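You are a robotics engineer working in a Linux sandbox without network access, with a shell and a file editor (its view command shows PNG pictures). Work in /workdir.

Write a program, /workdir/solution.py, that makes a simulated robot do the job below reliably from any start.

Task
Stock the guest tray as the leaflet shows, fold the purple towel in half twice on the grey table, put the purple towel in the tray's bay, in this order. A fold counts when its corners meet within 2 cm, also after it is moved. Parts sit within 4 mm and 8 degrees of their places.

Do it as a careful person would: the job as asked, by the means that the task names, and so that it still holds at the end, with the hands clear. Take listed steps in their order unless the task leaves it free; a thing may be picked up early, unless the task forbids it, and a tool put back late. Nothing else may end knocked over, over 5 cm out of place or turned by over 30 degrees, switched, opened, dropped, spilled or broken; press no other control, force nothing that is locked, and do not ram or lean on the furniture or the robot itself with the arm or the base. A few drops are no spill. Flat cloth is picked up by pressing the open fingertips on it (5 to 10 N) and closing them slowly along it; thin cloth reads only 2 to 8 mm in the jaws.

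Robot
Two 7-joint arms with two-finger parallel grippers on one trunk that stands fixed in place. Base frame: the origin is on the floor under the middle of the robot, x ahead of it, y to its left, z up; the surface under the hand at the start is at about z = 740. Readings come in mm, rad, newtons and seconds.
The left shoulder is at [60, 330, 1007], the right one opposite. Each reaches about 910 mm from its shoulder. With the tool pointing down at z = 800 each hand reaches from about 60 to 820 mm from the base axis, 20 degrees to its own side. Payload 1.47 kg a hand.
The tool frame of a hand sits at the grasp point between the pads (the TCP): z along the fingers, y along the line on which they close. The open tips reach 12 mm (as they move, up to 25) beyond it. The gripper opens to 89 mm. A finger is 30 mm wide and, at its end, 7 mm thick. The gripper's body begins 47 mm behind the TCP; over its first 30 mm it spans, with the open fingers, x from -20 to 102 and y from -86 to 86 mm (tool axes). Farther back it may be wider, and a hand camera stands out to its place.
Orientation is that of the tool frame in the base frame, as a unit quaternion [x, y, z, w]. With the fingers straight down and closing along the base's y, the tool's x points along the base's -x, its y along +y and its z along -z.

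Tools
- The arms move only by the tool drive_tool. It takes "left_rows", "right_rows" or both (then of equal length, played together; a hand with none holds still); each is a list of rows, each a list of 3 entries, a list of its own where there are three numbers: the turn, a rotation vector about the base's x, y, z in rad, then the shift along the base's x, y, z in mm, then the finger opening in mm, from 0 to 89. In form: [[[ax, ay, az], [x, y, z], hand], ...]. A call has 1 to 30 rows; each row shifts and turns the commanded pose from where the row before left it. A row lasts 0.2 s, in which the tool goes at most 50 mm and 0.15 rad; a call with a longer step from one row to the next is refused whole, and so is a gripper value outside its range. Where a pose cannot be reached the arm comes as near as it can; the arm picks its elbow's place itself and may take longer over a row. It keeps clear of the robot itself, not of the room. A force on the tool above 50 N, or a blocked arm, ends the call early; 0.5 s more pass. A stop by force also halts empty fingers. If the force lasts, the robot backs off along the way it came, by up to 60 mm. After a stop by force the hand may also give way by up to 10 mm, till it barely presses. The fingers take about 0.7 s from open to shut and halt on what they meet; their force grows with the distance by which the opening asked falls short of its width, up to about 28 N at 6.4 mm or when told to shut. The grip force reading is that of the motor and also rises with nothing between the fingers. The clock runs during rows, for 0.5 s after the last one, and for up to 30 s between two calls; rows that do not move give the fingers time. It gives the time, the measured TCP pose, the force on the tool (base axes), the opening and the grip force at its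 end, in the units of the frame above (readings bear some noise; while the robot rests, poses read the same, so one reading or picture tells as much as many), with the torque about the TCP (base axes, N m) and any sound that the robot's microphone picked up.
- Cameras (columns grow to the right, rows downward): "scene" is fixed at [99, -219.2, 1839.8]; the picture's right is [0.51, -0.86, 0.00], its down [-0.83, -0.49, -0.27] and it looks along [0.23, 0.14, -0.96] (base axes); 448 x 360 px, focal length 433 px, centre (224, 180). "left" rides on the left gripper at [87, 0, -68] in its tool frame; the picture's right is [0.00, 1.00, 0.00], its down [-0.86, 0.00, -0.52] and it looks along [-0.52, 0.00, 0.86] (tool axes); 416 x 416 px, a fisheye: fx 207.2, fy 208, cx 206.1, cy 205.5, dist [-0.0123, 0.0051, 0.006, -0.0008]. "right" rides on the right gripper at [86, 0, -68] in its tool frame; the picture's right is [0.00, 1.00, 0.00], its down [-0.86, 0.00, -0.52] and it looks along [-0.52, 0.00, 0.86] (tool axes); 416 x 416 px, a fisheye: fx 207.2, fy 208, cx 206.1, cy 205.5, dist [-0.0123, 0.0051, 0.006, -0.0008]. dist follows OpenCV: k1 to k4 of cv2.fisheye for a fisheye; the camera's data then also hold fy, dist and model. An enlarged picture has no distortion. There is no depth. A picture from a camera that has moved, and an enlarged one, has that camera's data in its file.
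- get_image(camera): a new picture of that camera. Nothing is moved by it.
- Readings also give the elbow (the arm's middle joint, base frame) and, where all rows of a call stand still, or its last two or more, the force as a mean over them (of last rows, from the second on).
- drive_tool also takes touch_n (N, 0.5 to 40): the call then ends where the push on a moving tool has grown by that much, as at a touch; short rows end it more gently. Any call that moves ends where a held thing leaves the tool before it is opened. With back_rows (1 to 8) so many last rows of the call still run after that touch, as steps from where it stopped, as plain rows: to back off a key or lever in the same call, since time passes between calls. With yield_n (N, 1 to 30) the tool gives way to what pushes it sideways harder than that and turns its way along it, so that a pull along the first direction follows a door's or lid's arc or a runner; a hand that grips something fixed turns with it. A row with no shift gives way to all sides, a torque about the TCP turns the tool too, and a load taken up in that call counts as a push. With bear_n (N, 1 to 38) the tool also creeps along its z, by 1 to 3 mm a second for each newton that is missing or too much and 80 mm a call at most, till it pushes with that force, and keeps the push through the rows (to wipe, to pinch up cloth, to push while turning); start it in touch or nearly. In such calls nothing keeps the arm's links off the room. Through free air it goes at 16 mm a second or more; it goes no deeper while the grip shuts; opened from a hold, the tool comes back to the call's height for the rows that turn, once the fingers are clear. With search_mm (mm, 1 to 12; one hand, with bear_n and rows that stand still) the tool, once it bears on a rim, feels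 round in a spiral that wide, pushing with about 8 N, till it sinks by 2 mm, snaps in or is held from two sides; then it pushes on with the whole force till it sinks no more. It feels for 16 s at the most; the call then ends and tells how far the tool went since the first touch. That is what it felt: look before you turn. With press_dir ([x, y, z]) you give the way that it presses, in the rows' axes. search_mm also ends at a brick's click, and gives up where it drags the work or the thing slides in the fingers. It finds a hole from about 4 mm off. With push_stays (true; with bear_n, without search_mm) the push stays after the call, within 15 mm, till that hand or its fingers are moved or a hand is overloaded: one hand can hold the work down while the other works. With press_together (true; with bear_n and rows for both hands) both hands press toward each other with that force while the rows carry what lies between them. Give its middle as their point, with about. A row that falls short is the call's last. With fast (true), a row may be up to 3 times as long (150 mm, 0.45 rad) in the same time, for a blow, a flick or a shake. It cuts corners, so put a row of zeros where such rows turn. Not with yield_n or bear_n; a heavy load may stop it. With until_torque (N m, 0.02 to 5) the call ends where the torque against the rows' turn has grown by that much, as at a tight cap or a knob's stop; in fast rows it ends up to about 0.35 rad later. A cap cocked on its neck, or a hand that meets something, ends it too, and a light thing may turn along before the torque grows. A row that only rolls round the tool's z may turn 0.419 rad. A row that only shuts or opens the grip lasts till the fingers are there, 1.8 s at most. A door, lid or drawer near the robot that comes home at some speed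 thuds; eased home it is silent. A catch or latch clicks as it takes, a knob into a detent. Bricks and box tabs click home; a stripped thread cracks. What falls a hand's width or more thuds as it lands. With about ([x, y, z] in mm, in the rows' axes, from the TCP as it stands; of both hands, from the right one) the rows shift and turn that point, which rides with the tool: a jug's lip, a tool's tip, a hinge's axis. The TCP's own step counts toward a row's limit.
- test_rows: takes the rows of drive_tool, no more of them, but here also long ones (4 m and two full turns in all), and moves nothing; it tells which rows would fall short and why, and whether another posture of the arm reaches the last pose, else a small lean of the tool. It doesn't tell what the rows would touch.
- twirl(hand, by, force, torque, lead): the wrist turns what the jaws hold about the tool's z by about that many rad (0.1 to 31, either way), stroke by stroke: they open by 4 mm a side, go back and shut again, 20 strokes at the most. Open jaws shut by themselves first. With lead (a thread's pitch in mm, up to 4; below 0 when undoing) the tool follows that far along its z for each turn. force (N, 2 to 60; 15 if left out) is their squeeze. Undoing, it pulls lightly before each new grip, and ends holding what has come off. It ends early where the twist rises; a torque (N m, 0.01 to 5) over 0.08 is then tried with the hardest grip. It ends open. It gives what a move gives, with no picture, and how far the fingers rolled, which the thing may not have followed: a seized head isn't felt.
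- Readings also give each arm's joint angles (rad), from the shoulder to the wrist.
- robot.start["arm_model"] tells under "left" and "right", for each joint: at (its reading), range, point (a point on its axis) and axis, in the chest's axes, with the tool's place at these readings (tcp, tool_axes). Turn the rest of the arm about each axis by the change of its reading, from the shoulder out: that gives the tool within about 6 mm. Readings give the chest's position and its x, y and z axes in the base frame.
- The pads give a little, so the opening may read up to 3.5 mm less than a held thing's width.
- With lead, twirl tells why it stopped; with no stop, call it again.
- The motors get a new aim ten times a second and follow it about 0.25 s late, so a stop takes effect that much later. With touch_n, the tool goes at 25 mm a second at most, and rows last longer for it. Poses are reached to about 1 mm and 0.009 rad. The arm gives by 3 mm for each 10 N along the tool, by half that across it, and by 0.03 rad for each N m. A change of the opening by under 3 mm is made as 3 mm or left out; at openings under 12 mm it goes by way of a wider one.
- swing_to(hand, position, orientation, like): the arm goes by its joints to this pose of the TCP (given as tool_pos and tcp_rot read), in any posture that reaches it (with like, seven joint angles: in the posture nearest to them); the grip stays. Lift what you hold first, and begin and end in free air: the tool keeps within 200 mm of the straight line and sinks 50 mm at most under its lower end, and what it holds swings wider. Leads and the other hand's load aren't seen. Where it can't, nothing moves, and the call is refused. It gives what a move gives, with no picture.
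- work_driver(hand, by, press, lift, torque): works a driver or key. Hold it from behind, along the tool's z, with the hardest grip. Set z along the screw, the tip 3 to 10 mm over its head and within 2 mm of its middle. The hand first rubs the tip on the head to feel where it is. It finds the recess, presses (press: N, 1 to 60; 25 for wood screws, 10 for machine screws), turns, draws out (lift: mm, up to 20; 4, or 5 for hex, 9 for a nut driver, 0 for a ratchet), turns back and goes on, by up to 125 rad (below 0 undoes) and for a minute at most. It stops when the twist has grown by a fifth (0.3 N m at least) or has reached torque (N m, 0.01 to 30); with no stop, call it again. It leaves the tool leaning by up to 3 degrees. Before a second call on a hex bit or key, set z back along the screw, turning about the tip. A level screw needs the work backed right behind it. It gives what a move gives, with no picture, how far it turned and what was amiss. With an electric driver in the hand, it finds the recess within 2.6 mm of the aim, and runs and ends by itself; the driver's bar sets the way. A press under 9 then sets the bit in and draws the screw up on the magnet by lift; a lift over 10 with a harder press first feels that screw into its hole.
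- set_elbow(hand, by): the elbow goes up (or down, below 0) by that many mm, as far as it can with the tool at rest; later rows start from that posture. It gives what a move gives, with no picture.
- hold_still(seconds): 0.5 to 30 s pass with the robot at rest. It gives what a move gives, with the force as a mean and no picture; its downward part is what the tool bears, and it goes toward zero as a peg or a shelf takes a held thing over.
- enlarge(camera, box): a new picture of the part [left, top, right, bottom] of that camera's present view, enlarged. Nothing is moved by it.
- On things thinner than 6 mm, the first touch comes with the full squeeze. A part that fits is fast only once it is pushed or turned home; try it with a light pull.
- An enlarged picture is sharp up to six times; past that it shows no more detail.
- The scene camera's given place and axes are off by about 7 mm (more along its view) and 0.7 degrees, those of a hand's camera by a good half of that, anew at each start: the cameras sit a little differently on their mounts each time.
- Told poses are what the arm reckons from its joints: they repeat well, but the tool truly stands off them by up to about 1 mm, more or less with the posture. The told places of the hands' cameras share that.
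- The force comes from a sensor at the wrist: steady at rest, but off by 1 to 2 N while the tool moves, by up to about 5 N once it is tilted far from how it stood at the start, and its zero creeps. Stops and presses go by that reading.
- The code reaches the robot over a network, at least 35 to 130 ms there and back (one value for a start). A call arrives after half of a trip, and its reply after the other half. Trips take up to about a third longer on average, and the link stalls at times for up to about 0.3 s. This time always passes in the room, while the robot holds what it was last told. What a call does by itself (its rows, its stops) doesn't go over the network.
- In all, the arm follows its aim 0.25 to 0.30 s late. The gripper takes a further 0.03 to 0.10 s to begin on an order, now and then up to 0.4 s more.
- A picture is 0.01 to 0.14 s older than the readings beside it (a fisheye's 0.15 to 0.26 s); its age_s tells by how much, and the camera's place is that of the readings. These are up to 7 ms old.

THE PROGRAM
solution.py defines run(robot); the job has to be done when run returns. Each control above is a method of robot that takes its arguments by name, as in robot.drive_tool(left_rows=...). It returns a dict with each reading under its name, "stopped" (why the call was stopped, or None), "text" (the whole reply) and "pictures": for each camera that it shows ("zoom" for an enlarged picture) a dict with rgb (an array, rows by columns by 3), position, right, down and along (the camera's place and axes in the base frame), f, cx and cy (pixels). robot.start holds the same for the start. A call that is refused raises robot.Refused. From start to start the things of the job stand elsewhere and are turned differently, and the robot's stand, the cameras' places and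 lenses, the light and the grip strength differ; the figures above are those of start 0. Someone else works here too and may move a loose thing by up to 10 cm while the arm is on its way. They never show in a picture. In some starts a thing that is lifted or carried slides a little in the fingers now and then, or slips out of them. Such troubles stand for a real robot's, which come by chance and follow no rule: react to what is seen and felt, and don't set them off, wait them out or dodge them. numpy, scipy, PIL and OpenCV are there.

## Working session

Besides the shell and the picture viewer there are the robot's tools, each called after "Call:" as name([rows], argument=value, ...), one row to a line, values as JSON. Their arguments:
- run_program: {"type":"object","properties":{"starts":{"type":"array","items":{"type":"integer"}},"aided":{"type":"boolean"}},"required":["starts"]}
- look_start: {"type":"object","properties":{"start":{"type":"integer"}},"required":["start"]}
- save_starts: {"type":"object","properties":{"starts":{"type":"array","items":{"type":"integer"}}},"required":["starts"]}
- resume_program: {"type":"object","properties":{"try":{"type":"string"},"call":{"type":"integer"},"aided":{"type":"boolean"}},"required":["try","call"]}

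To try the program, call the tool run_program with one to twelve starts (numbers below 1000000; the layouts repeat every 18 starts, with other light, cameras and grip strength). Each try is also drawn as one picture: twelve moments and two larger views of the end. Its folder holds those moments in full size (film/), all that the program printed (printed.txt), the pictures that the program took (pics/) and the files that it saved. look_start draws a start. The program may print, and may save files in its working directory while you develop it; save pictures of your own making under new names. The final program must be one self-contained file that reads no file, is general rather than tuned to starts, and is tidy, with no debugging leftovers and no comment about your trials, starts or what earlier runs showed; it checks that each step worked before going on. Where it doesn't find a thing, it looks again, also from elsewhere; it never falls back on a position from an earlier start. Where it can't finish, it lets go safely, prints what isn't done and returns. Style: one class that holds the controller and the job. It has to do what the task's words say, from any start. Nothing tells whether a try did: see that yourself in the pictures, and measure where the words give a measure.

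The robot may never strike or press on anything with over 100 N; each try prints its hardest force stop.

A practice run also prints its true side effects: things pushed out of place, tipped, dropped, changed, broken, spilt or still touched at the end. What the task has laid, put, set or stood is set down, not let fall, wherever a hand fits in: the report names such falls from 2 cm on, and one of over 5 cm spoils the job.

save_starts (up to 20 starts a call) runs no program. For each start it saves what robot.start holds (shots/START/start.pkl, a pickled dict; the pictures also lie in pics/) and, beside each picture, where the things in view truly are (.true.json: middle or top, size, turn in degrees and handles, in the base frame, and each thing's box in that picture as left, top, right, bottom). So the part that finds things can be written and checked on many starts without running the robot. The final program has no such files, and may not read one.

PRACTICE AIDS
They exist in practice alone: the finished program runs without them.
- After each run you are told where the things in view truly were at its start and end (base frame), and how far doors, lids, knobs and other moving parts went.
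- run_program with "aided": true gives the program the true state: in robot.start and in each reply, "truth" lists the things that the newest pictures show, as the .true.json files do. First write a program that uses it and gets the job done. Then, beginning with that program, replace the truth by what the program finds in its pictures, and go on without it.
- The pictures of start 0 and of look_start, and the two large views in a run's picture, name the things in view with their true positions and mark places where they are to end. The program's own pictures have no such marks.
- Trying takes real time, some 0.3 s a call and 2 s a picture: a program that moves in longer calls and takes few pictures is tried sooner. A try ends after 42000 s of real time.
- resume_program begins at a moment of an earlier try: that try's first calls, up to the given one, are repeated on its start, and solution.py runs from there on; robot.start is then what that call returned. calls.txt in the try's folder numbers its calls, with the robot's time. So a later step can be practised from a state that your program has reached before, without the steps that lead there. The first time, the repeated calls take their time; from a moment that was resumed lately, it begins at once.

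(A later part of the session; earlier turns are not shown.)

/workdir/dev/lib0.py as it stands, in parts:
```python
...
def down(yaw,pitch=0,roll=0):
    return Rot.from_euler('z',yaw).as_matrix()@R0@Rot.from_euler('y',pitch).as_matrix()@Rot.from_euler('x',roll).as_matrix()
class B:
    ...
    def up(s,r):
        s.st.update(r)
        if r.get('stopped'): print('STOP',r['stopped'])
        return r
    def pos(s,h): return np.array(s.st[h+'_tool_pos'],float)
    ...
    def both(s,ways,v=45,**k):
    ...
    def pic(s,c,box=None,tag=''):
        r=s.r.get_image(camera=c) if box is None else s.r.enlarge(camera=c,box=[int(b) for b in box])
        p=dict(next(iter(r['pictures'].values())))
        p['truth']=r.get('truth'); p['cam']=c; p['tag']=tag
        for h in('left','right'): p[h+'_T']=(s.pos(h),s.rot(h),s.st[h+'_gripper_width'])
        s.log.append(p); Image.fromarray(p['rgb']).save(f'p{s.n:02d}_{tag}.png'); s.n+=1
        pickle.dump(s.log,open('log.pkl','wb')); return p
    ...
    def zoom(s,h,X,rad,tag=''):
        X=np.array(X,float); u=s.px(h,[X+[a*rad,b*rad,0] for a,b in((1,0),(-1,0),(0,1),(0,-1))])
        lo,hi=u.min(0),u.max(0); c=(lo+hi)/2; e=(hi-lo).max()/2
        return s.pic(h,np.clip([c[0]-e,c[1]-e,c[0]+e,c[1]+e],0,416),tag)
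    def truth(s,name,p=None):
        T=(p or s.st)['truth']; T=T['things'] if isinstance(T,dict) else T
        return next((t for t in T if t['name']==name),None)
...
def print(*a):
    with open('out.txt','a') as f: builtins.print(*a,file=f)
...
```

View /workdir/v/a.png

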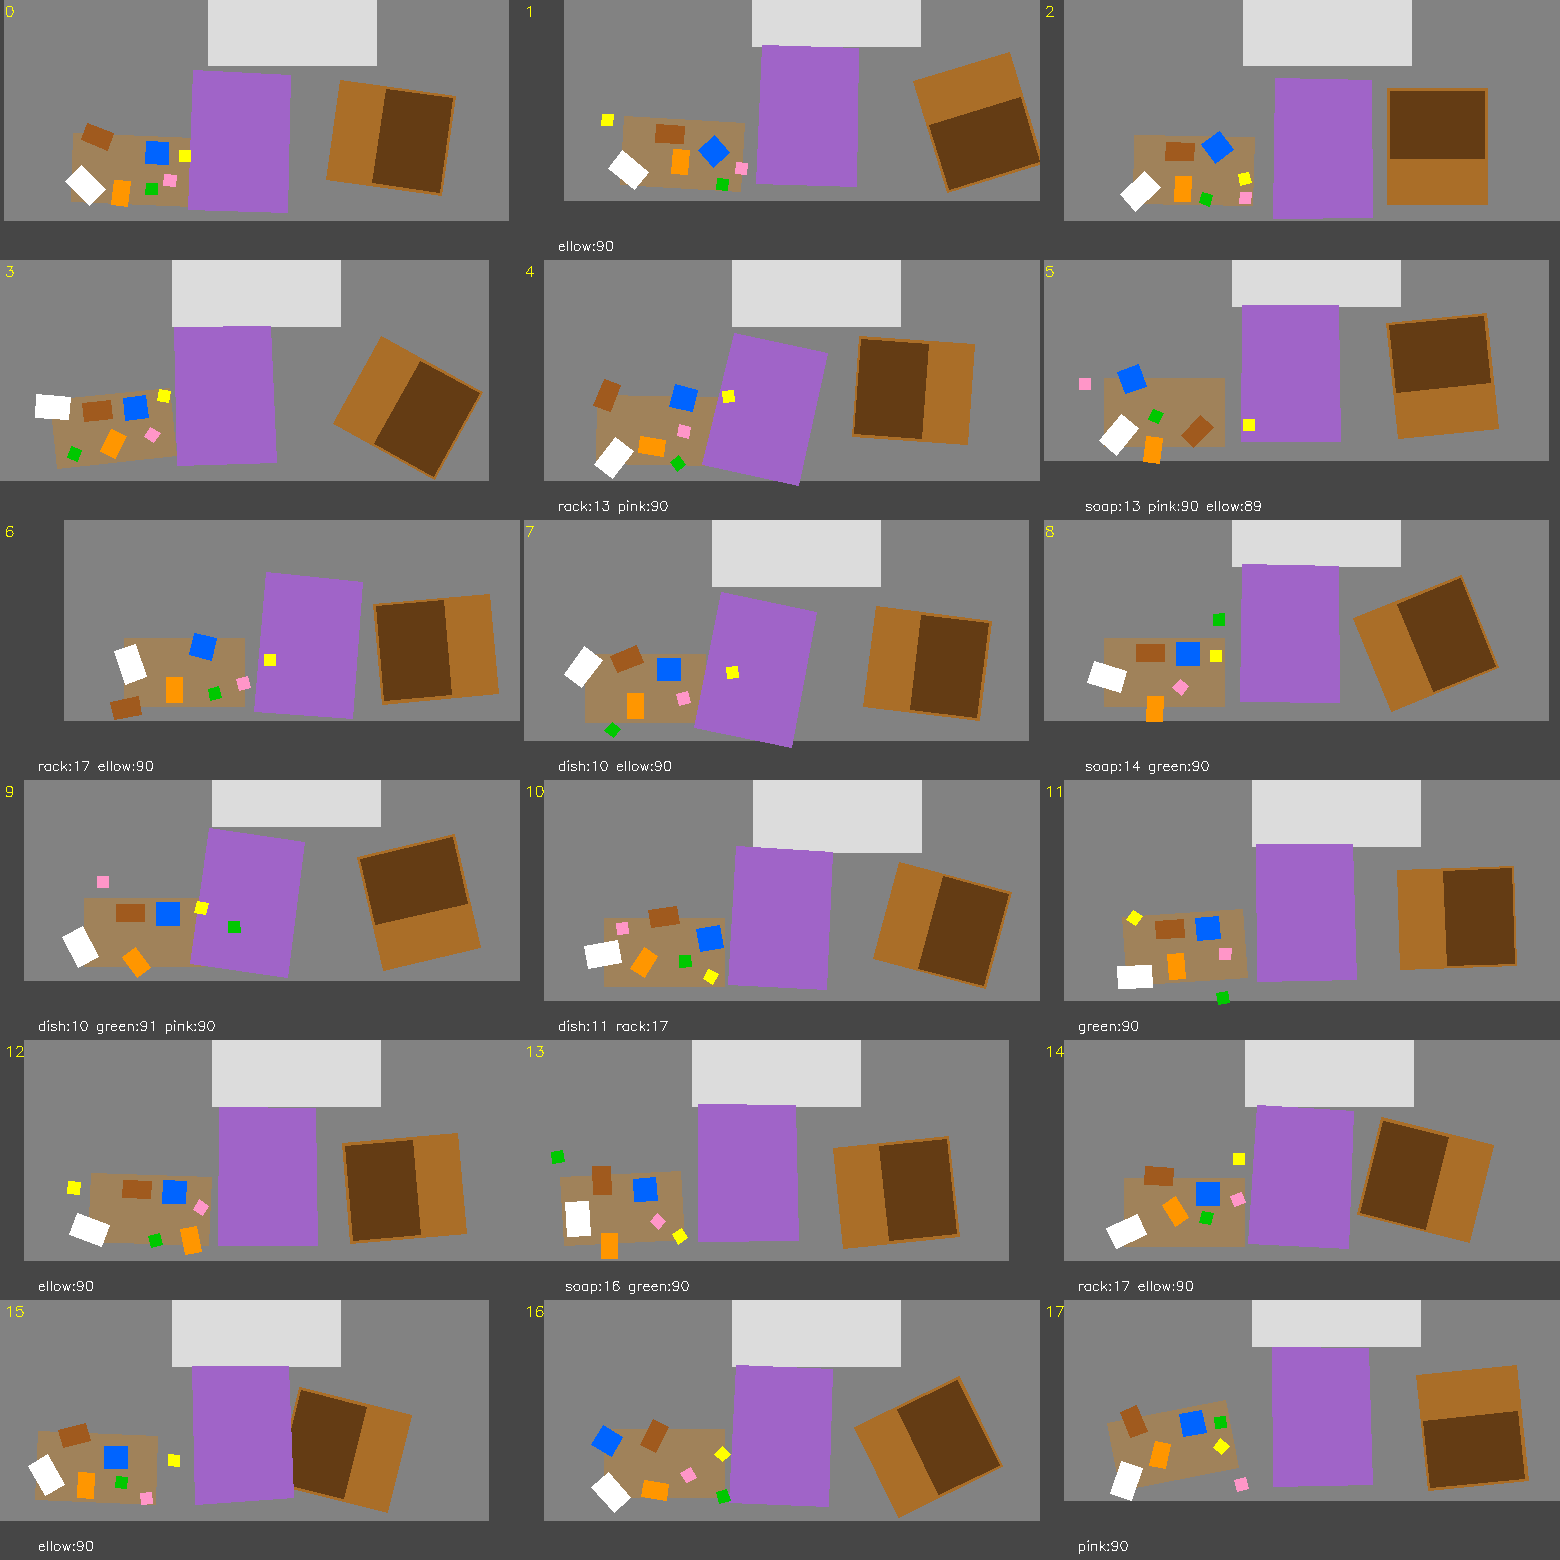

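```bash
cd /workdir; cat > dev/e11.py <<'E'
def run(robot):
    b=B(robot); t0=time.time(); D=np.radians
    for h in ('left','right'): print(h,b.pos(h),np.array(b.st[h+'_joint angles']).round(2).tolist())
    pickle.dump({k:v for k,v in robot.start.items() if k!='pictures'},open('start.pkl','wb'))
    def to(ways):
        W={}
        for h,(p,y1) in ways.items():
            y0=Y[h]; n=max(1,int(abs(y1-y0)/1.5)+1); p0=b.pos(h); W[h]=[(p0+(np.array(p)-p0)*k/4,down(y0+(y1-y0)*k/4),89) for k in range(1,5)]; Y[h]=y1
        b.both(W)
        for h in ways: print(h,b.st['clock'],b.pos(h),'%.0f'%np.degrees(Y[h]),np.array(b.st[h+'_joint angles']).round(2).tolist(),b.st[h+'_elbow'])
    Y={}
    for h,s,p,y,q7 in (('right',-1,[400,-380,1000],D(180),0),('left',1,[400,330,1000],D(90),-1.57)):
        b.up(b.r.swing_to(hand=h,position=list(map(float,p)),orientation=list(Rot.from_matrix(down(y)).as_quat()),like=[0.5,-0.2,-0.2,2.1,0,1.2,q7])); Y[h]=y
        print(h,b.st['clock'],b.pos(h),np.array(b.st[h+'_joint angles']).round(2).tolist())
    p=b.pic('right',None,'over'); t=b.truth('bamboo guest tray',p); a=D(t['yaw']); c=np.array(t['centre'])+Rot.from_euler('z',a).apply([87,5,0]); c[2]=765
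    az=np.arctan2(c[1]+330,c[0]-60)
    LV=[([400,330,930],90),([363,400,930],180),([363,230,930],180),([363,60,930],180),([400,140,930],270),([400,350,930],270)]
    for k,(lp,ly) in enumerate(LV):
        w={'left':(lp,D(ly))}
        if k<3:
            y=az+D((75,180,285)[k]); w['right']=(np.r_[c[:2]-down(y)[:2,0]*30,(900,940,900)[k]],y)
        if k==3: w['right']=([400,-380,1000],D(180))
        to(w); b.pic('left',None,'L')
        if k<3:
            b.pic('right',None,'R'); b.zoom('right',c+Rot.from_euler('z',a).apply([0,42,0]),80,'rings'); b.zoom('right',c+Rot.from_euler('z',a).apply([0,-93,0]),60,'recess')
    to({'right':([420,-60,1000],D(180))}); b.pic('right',None,'towel')
    print('t',time.time()-t0)
E
cat dev/lib0.py dev/e11.py > solution.py; ls runs/002_start0 | head -40
```

```text
boardL_zoom.png
board_zoom.png
calls.txt
film
film.png
leaf_zoom.png
leafa_zoom.png
leafb_zoom.png
leafc_zoom.png
pics
printed.txt
solution.py
tray_zoom.png
```

Call:
run_program(starts=[18,19,20,21,22,23,24,25,26], aided=true)

```text
start 18: the program ran to its end; ended at 32 s after 26 calls; force stops 0; side effects: none; picture: runs/018_start18/film.png
truly, at the start (base frame, mm): bamboo guest tray middle [435.0, -358.0, 752.0], turned 82.0 degrees; white soap dish middle [318.0, 406.0, 758.0], turned -135.0 degrees; bamboo soap rack middle [438.0, 376.0, 753.0], turned -111.0 degrees; orange guest soap middle [297.0, 317.0, 762.0], turned -6.0 degrees; blue tooth mug middle [398.0, 227.0, 790.0], turned -92.0 degrees; green guest bottle middle [308.0, 241.0, 790.0], turned -2.0 degrees; pink guest bottle middle [328.0, 195.0, 790.0], turned 175.0 degrees; yellow guest bottle middle [390.0, 157.0, 790.0], turned -3.0 degrees; purple towel middle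 [426.0, 19.0, 743.0], its own corners [[256.0, 148.0, 754.0], [248.0, -98.0, 743.0], [592.0, -106.0, 743.0], [603.0, 135.0, 744.0]], 100% lying open; grey table top [645.0, -20.0, 740.0], turned -90.0 degrees; tray's bay top [428.0, -412.0, 747.0], turned 82.0 degrees; toiletries board middle [356.0, 289.0, 744.0], turned -92.0 degrees; guest tray leaflet middle [712.0, -112.0, 873.0], turned -90.0 degrees
truly, at the end (base frame, mm): bamboo guest tray middle [435.0, -358.0, 752.0], turned 82.0 degrees; white soap dish middle [318.0, 406.0, 758.0], turned -135.0 degrees; bamboo soap rack middle [438.0, 376.0, 753.0], turned -111.0 degrees; orange guest soap middle [297.0, 317.0, 762.0], turned -6.0 degrees; blue tooth mug middle [398.0, 227.0, 790.0], turned -92.0 degrees; green guest bottle middle [308.0, 241.0, 790.0], turned -2.0 degrees; pink guest bottle middle [328.0, 195.0, 790.0], turned 175.0 degrees; yellow guest bottle middle [390.0, 157.0, 790.0], turned -3.0 degrees; purple towel middle [426.0, 19.0, 743.0], its own corners [[256.0, 148.0, 754.0], [248.0, -98.0, 743.0], [592.0, -106.0, 743.0], [603.0, 135.0, 744.0]], 100% lying open; grey table top [645.0, -20.0, 740.0], turned -90.0 degrees; tray's bay top [428.0, -412.0, 747.0], turned 82.0 degrees; toiletries board middle [356.0, 289.0, 744.0], turned -92.0 degrees; guest tray leaflet middle [712.0, -112.0, 873.0], turned -90.0 degrees

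start 19: the program ran to its end; ended at 32 s after 26 calls; force stops 0; side effects: none; picture: runs/018_start19/film.png
truly, at the start (base frame, mm): bamboo guest tray middle [473.0, -526.0, 752.0], turned 17.0 degrees; white soap dish middle [354.0, 349.0, 758.0], turned 50.0 degrees; bamboo soap rack middle [444.0, 246.0, 753.0], turned -93.0 degrees; orange guest soap middle [375.0, 219.0, 762.0], turned -3.0 degrees; blue tooth mug middle [401.0, 135.0, 790.0], turned -139.0 degrees; green guest bottle middle [319.0, 114.0, 790.0], turned 174.0 degrees; pink guest bottle middle [359.0, 66.0, 790.0], turned 172.0 degrees; yellow guest bottle middle [480.0, 401.0, 754.0], turned -3.0 degrees; purple towel middle [492.0, -101.0, 743.0], its own corners [[322.0, 28.0, 743.0], [315.0, -220.0, 743.0], [658.0, -226.0, 743.0], [666.0, 15.0, 756.0]], 100% lying open; grey table top [695.0, -120.0, 740.0], turned -90.0 degrees; tray's bay top [421.0, -542.0, 747.0], turned 17.0 degrees; toiletries board middle [395.0, 214.0, 744.0], turned -93.0 degrees; guest tray leaflet middle [760.0, -170.0, 873.0], turned -90.0 degrees
truly, at the end (base frame, mm): bamboo guest tray middle [473.0, -526.0, 752.0], turned 17.0 degrees; white soap dish middle [354.0, 349.0, 758.0], turned 50.0 degrees; bamboo soap rack middle [444.0, 246.0, 753.0], turned -93.0 degrees; orange guest soap middle [375.0, 219.0, 762.0], turned -3.0 degrees; blue tooth mug middle [401.0, 135.0, 790.0], turned -139.0 degrees; green guest bottle middle [319.0, 114.0, 790.0], turned 174.0 degrees; pink guest bottle middle [359.0, 66.0, 790.0], turned 172.0 degrees; yellow guest bottle middle [480.0, 401.0, 754.0], turned -3.0 degrees; purple towel middle [492.0, -101.0, 743.0], its own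 corners [[322.0, 28.0, 743.0], [315.0, -220.0, 743.0], [658.0, -226.0, 743.0], [666.0, 15.0, 756.0]], 100% lying open; grey table top [695.0, -120.0, 740.0], turned -90.0 degrees; tray's bay top [421.0, -542.0, 747.0], turned 17.0 degrees; toiletries board middle [395.0, 214.0, 744.0], turned -93.0 degrees; guest tray leaflet middle [760.0, -170.0, 873.0], turned -90.0 degrees

start 20: the program ran to its end; ended at 31 s after 26 calls; force stops 0; side effects: none; picture: runs/018_start20/film.png
truly, at the start (base frame, mm): bamboo guest tray middle [413.0, -373.0, 752.0], turned 180.0 degrees; white soap dish middle [303.0, 369.0, 758.0], turned 134.0 degrees; bamboo soap rack middle [401.0, 270.0, 753.0], turned -91.0 degrees; orange guest soap middle [308.0, 262.0, 762.0], turned -1.0 degrees; blue tooth mug middle [412.0, 176.0, 790.0], turned -144.0 degrees; green guest bottle middle [282.0, 205.0, 790.0], turned -107.0 degrees; pink guest bottle middle [285.0, 107.0, 790.0], turned 176.0 degrees; yellow guest bottle middle [333.0, 108.0, 790.0], turned 13.0 degrees; purple towel middle [410.0, -89.0, 743.0], its own corners [[235.0, 36.0, 743.0], [236.0, -212.0, 743.0], [579.0, -210.0, 743.0], [584.0, 31.0, 744.0]], 100% lying open; grey table top [645.0, -70.0, 740.0], turned -90.0 degrees; tray's bay top [468.0, -374.0, 747.0], turned 180.0 degrees; toiletries board middle [353.0, 236.0, 744.0], turned -91.0 degrees; guest tray leaflet middle [712.0, -99.0, 873.0], turned -90.0 degrees
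truly, at the end (base frame, mm): bamboo guest tray middle [413.0, -373.0, 752.0], turned 180.0 degrees; white soap dish middle [303.0, 369.0, 758.0], turned 134.0 degrees; bamboo soap rack middle [401.0, 270.0, 753.0], turned -91.0 degrees; orange guest soap middle [308.0, 262.0, 762.0], turned -1.0 degrees; blue tooth mug middle [412.0, 176.0, 790.0], turned -144.0 degrees; green guest bottle middle [282.0, 205.0, 790.0], turned -107.0 degrees; pink guest bottle middle [285.0, 107.0, 790.0], turned 176.0 degrees; yellow guest bottle middle [333.0, 108.0, 790.0], turned 13.0 degrees; purple towel middle [410.0, -89.0, 743.0], its own corners [[235.0, 36.0, 743.0], [236.0, -212.0, 743.0], [579.0, -210.0, 743.0], [584.0, 31.0, 744.0]], 100% lying open; grey table top [645.0, -70.0, 740.0], turned -90.0 degrees; tray's bay top [468.0, -374.0, 747.0], turned 180.0 degrees; toiletries board middle [353.0, 236.0, 744.0], turned -91.0 degrees; guest tray leaflet middle [712.0, -99.0, 873.0], turned -90.0 degrees

start 21: the program ran to its end; ended at 33 s after 26 calls; force stops 0; side effects: none; picture: runs/018_start21/film.png
truly, at the start (base frame, mm): bamboo guest tray middle [410.0, -400.0, 752.0], turned 61.0 degrees; white soap dish middle [412.0, 488.0, 758.0], turned 86.0 degrees; bamboo soap rack middle [403.0, 376.0, 753.0], turned -84.0 degrees; orange guest soap middle [320.0, 336.0, 762.0], turned 154.0 degrees; blue tooth mug middle [410.0, 281.0, 790.0], turned -84.0 degrees; green guest bottle middle [295.0, 434.0, 790.0], turned 158.0 degrees; pink guest bottle middle [343.0, 239.0, 790.0], turned 56.0 degrees; yellow guest bottle middle [440.0, 211.0, 790.0], turned -11.0 degrees; purple towel middle [443.0, 58.0, 744.0], its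 own corners [[267.0, 177.0, 751.0], [273.0, -70.0, 743.0], [614.0, -57.0, 752.0], [612.0, 184.0, 750.0]], 100% lying open; grey table top [645.0, 30.0, 740.0], turned -90.0 degrees; tray's bay top [383.0, -447.0, 747.0], turned 61.0 degrees; toiletries board middle [359.0, 336.0, 744.0], turned -84.0 degrees; guest tray leaflet middle [710.0, -20.0, 873.0], turned -90.0 degrees
truly, at the end (base frame, mm): bamboo guest tray middle [410.0, -400.0, 752.0], turned 61.0 degrees; white soap dish middle [412.0, 488.0, 758.0], turned 86.0 degrees; bamboo soap rack middle [403.0, 376.0, 753.0], turned -84.0 degrees; orange guest soap middle [320.0, 336.0, 762.0], turned 154.0 degrees; blue tooth mug middle [410.0, 281.0, 790.0], turned -84.0 degrees; green guest bottle middle [295.0, 434.0, 790.0], turned 158.0 degrees; pink guest bottle middle [343.0, 239.0, 790.0], turned 56.0 degrees; yellow guest bottle middle [440.0, 211.0, 790.0], turned -11.0 degrees; purple towel middle [443.0, 58.0, 744.0], its own corners [[267.0, 177.0, 751.0], [273.0, -70.0, 743.0], [614.0, -57.0, 752.0], [612.0, 184.0, 750.0]], 100% lying open; grey table top [645.0, 30.0, 740.0], turned -90.0 degrees; tray's bay top [383.0, -447.0, 747.0], turned 61.0 degrees; toiletries board middle [359.0, 336.0, 744.0], turned -84.0 degrees; guest tray leaflet middle [710.0, -20.0, 873.0], turned -90.0 degrees

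start 22: the program ran to its end; ended at 32 s after 26 calls; force stops 0; side effects: none; picture: runs/018_start22/film.png
truly, at the start (base frame, mm): bamboo guest tray middle [454.0, -364.0, 752.0], turned -94.0 degrees; white soap dish middle [285.0, 385.0, 758.0], turned 141.0 degrees; bamboo soap rack middle [441.0, 402.0, 753.0], turned 159.0 degrees; orange guest soap middle [314.0, 290.0, 762.0], turned 82.0 degrees; blue tooth mug middle [434.0, 211.0, 790.0], turned -103.0 degrees; green guest bottle middle [271.0, 225.0, 790.0], turned 128.0 degrees; pink guest bottle middle [351.0, 210.0, 763.0], turned -14.0 degrees; yellow guest bottle middle [439.0, 99.0, 786.0], turned 3.0 degrees; purple towel middle [409.0, 6.0, 744.0], its own corners [[270.0, 164.0, 753.0], [216.0, -76.0, 743.0], [547.0, -149.0, 743.0], [596.0, 85.0, 744.0]], 99% lying open; grey table top [645.0, -70.0, 740.0], turned -90.0 degrees; tray's bay top [458.0, -309.0, 747.0], turned -94.0 degrees; toiletries board middle [353.0, 278.0, 744.0], turned -91.0 degrees; guest tray leaflet middle [710.0, -120.0, 873.0], turned -90.0 degrees
truly, at the end (base frame, mm): bamboo guest tray middle [454.0, -364.0, 752.0], turned -94.0 degrees; white soap dish middle [285.0, 385.0, 758.0], turned 141.0 degrees; bamboo soap rack middle [441.0, 402.0, 753.0], turned 159.0 degrees; orange guest soap middle [314.0, 290.0, 762.0], turned 82.0 degrees; blue tooth mug middle [434.0, 211.0, 790.0], turned -103.0 degrees; green guest bottle middle [271.0, 225.0, 790.0], turned 128.0 degrees; pink guest bottle middle [351.0, 210.0, 763.0], turned -14.0 degrees; yellow guest bottle middle [439.0, 99.0, 786.0], turned 3.0 degrees; purple towel middle [409.0, 6.0, 744.0], its own corners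 [[270.0, 164.0, 753.0], [216.0, -76.0, 743.0], [547.0, -149.0, 743.0], [596.0, 85.0, 744.0]], 99% lying open; grey table top [645.0, -70.0, 740.0], turned -90.0 degrees; tray's bay top [458.0, -309.0, 747.0], turned -94.0 degrees; toiletries board middle [353.0, 278.0, 744.0], turned -91.0 degrees; guest tray leaflet middle [710.0, -120.0, 873.0], turned -90.0 degrees

start 23: the program ran to its end; ended at 32 s after 26 calls; force stops 0; side effects: none; picture: runs/018_start23/film.png
truly, at the start (base frame, mm): bamboo guest tray middle [490.0, -386.0, 752.0], turned -174.0 degrees; white soap dish middle [343.0, 423.0, 758.0], turned -40.0 degrees; bamboo soap rack middle [352.0, 227.0, 753.0], turned 136.0 degrees; orange guest soap middle [305.0, 338.0, 760.0], turned -6.0 degrees; blue tooth mug middle [482.0, 390.0, 790.0], turned 20.0 degrees; green guest bottle middle [389.0, 330.0, 790.0], turned 67.0 degrees; pink guest bottle middle [470.0, 508.0, 754.0], turned 180.0 degrees; yellow guest bottle middle [367.0, 98.0, 758.0], turned -179.0 degrees; purple towel middle [500.0, -7.0, 744.0], its own corners [[326.0, 116.0, 743.0], [327.0, -131.0, 743.0], [666.0, -126.0, 756.0], [667.0, 115.0, 759.0]], 100% lying open; grey table top [695.0, -20.0, 740.0], turned -90.0 degrees; tray's bay top [544.0, -380.0, 747.0], turned -174.0 degrees; toiletries board middle [400.0, 310.0, 744.0], turned -90.0 degrees; guest tray leaflet middle [760.0, -70.0, 873.0], turned -90.0 degrees
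truly, at the end (base frame, mm): bamboo guest tray middle [490.0, -386.0, 752.0], turned -174.0 degrees; white soap dish middle [343.0, 423.0, 758.0], turned -40.0 degrees; bamboo soap rack middle [352.0, 227.0, 753.0], turned 136.0 degrees; orange guest soap middle [305.0, 338.0, 760.0], turned -6.0 degrees; blue tooth mug middle [482.0, 390.0, 790.0], turned 20.0 degrees; green guest bottle middle [389.0, 330.0, 790.0], turned 67.0 degrees; pink guest bottle middle [470.0, 508.0, 754.0], turned 180.0 degrees; yellow guest bottle middle [367.0, 98.0, 758.0], turned -179.0 degrees; purple towel middle [500.0, -7.0, 744.0], its own corners [[326.0, 116.0, 743.0], [327.0, -131.0, 743.0], [666.0, -126.0, 756.0], [667.0, 115.0, 759.0]], 100% lying open; grey table top [695.0, -20.0, 740.0], turned -90.0 degrees; tray's bay top [544.0, -380.0, 747.0], turned -174.0 degrees; toiletries board middle [400.0, 310.0, 744.0], turned -90.0 degrees; guest tray leaflet middle [760.0, -70.0, 873.0], turned -90.0 degrees

start 24: the program ran to its end; ended at 35 s after 26 calls; force stops 0; side effects: none; picture: runs/018_start24/film.png
truly, at the start (base frame, mm): bamboo guest tray middle [457.0, -470.0, 752.0], turned -85.0 degrees; white soap dish middle [419.0, 293.0, 758.0], turned -161.0 degrees; bamboo soap rack middle [309.0, 304.0, 750.0], turned -78.0 degrees; orange guest soap middle [355.0, 185.0, 762.0], turned 0.0 degrees; blue tooth mug middle [463.0, 112.0, 790.0], turned -103.0 degrees; green guest bottle middle [346.0, 83.0, 790.0], turned -167.0 degrees; pink guest bottle middle [371.0, 11.0, 790.0], turned -77.0 degrees; yellow guest bottle middle [430.0, -53.0, 758.0], turned 0.0 degrees; purple towel middle [466.0, -153.0, 743.0], its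 own corners [[302.0, -15.0, 743.0], [283.0, -262.0, 743.0], [626.0, -286.0, 743.0], [649.0, -46.0, 744.0]], 100% lying open; grey table top [695.0, -170.0, 740.0], turned -90.0 degrees; tray's bay top [453.0, -415.0, 747.0], turned -85.0 degrees; toiletries board middle [400.0, 160.0, 744.0], turned -90.0 degrees; guest tray leaflet middle [760.0, -220.0, 873.0], turned -90.0 degrees
truly, at the end (base frame, mm): bamboo guest tray middle [457.0, -470.0, 752.0], turned -85.0 degrees; white soap dish middle [419.0, 293.0, 758.0], turned -161.0 degrees; bamboo soap rack middle [309.0, 304.0, 750.0], turned -78.0 degrees; orange guest soap middle [355.0, 185.0, 762.0], turned 0.0 degrees; blue tooth mug middle [463.0, 112.0, 790.0], turned -103.0 degrees; green guest bottle middle [346.0, 83.0, 790.0], turned -167.0 degrees; pink guest bottle middle [371.0, 11.0, 790.0], turned -77.0 degrees; yellow guest bottle middle [430.0, -53.0, 758.0], turned 0.0 degrees; purple towel middle [466.0, -153.0, 743.0], its own corners [[302.0, -15.0, 743.0], [283.0, -262.0, 743.0], [626.0, -286.0, 743.0], [649.0, -46.0, 744.0]], 100% lying open; grey table top [695.0, -170.0, 740.0], turned -90.0 degrees; tray's bay top [453.0, -415.0, 747.0], turned -85.0 degrees; toiletries board middle [400.0, 160.0, 744.0], turned -90.0 degrees; guest tray leaflet middle [760.0, -220.0, 873.0], turned -90.0 degrees

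start 25: the program ran to its end; ended at 33 s after 26 calls; force stops 0; side effects: none; picture: runs/018_start25/film.png
truly, at the start (base frame, mm): bamboo guest tray middle [421.0, -399.0, 752.0], turned 83.0 degrees; white soap dish middle [412.0, 462.0, 757.0], turned 143.0 degrees; bamboo soap rack middle [432.0, 352.0, 753.0], turned 112.0 degrees; orange guest soap middle [315.0, 331.0, 762.0], turned 0.0 degrees; blue tooth mug middle [406.0, 247.0, 790.0], turned -90.0 degrees; green guest bottle middle [255.0, 388.0, 781.0], turned 140.0 degrees; pink guest bottle middle [334.0, 211.0, 790.0], turned 12.0 degrees; yellow guest bottle middle [399.0, 89.0, 758.0], turned -175.0 degrees; purple towel middle [406.0, 30.0, 744.0], its own corners [[262.0, 184.0, 751.0], [212.0, -58.0, 742.0], [550.0, -120.0, 743.0], [599.0, 117.0, 744.0]], 100% lying open; grey table top [645.0, -20.0, 740.0], turned -90.0 degrees; tray's bay top [414.0, -453.0, 747.0], turned 83.0 degrees; guest tray leaflet middle [710.0, -70.0, 873.0], turned -90.0 degrees; toiletries board middle [360.0, 306.0, 744.0], turned -90.0 degrees
truly, at the end (base frame, mm): bamboo guest tray middle [421.0, -399.0, 752.0], turned 83.0 degrees; white soap dish middle [412.0, 462.0, 757.0], turned 143.0 degrees; bamboo soap rack middle [432.0, 352.0, 753.0], turned 112.0 degrees; orange guest soap middle [315.0, 331.0, 762.0], turned 0.0 degrees; blue tooth mug middle [406.0, 247.0, 790.0], turned -90.0 degrees; green guest bottle middle [255.0, 388.0, 781.0], turned 140.0 degrees; pink guest bottle middle [334.0, 211.0, 790.0], turned 12.0 degrees; yellow guest bottle middle [399.0, 89.0, 758.0], turned -175.0 degrees; purple towel middle [406.0, 30.0, 744.0], its own corners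 [[262.0, 184.0, 751.0], [212.0, -58.0, 742.0], [550.0, -120.0, 743.0], [599.0, 117.0, 744.0]], 100% lying open; grey table top [645.0, -20.0, 740.0], turned -90.0 degrees; tray's bay top [414.0, -453.0, 747.0], turned 83.0 degrees; toiletries board middle [360.0, 306.0, 744.0], turned -90.0 degrees; guest tray leaflet middle [710.0, -70.0, 873.0], turned -90.0 degrees

start 26: the program ran to its end; ended at 33 s after 26 calls; force stops 0; side effects: none; picture: runs/018_start26/film.png
truly, at the start (base frame, mm): bamboo guest tray middle [472.0, -346.0, 752.0], turned 112.0 degrees; white soap dish middle [387.0, 452.0, 758.0], turned -107.0 degrees; bamboo soap rack middle [448.0, 345.0, 753.0], turned -90.0 degrees; orange guest soap middle [307.0, 332.0, 760.0], turned -1.0 degrees; blue tooth mug middle [445.0, 250.0, 790.0], turned -90.0 degrees; green guest bottle middle [531.0, 173.0, 754.0], turned 92.0 degrees; pink guest bottle middle [362.0, 268.0, 790.0], turned -133.0 degrees; yellow guest bottle middle [440.0, 180.0, 790.0], turned 0.0 degrees; purple towel middle [499.0, -6.0, 744.0], its own corners [[326.0, 119.0, 743.0], [325.0, -129.0, 743.0], [665.0, -127.0, 754.0], [668.0, 114.0, 760.0]], 100% lying open; grey table top [695.0, -20.0, 740.0], turned -90.0 degrees; tray's bay top [492.0, -397.0, 747.0], turned 112.0 degrees; toiletries board middle [400.0, 310.0, 744.0], turned -90.0 degrees; guest tray leaflet middle [760.0, -70.0, 873.0], turned -90.0 degrees
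truly, at the end (base frame, mm): bamboo guest tray middle [472.0, -346.0, 752.0], turned 112.0 degrees; white soap dish middle [387.0, 452.0, 758.0], turned -107.0 degrees; bamboo soap rack middle [448.0, 345.0, 753.0], turned -90.0 degrees; orange guest soap middle [307.0, 332.0, 760.0], turned -1.0 degrees; blue tooth mug middle [445.0, 250.0, 790.0], turned -90.0 degrees; green guest bottle middle [531.0, 173.0, 754.0], turned 92.0 degrees; pink guest bottle middle [362.0, 268.0, 790.0], turned -133.0 degrees; yellow guest bottle middle [440.0, 180.0, 790.0], turned 0.0 degrees; purple towel middle [499.0, -6.0, 744.0], its own corners [[326.0, 119.0, 743.0], [325.0, -129.0, 743.0], [665.0, -127.0, 754.0], [668.0, 114.0, 760.0]], 100% lying open; grey table top [695.0, -20.0, 740.0], turned -90.0 degrees; tray's bay top [492.0, -397.0, 747.0], turned 112.0 degrees; toiletries board middle [400.0, 310.0, 744.0], turned -90.0 degrees; guest tray leaflet middle [760.0, -70.0, 873.0], turned -90.0 degrees
```

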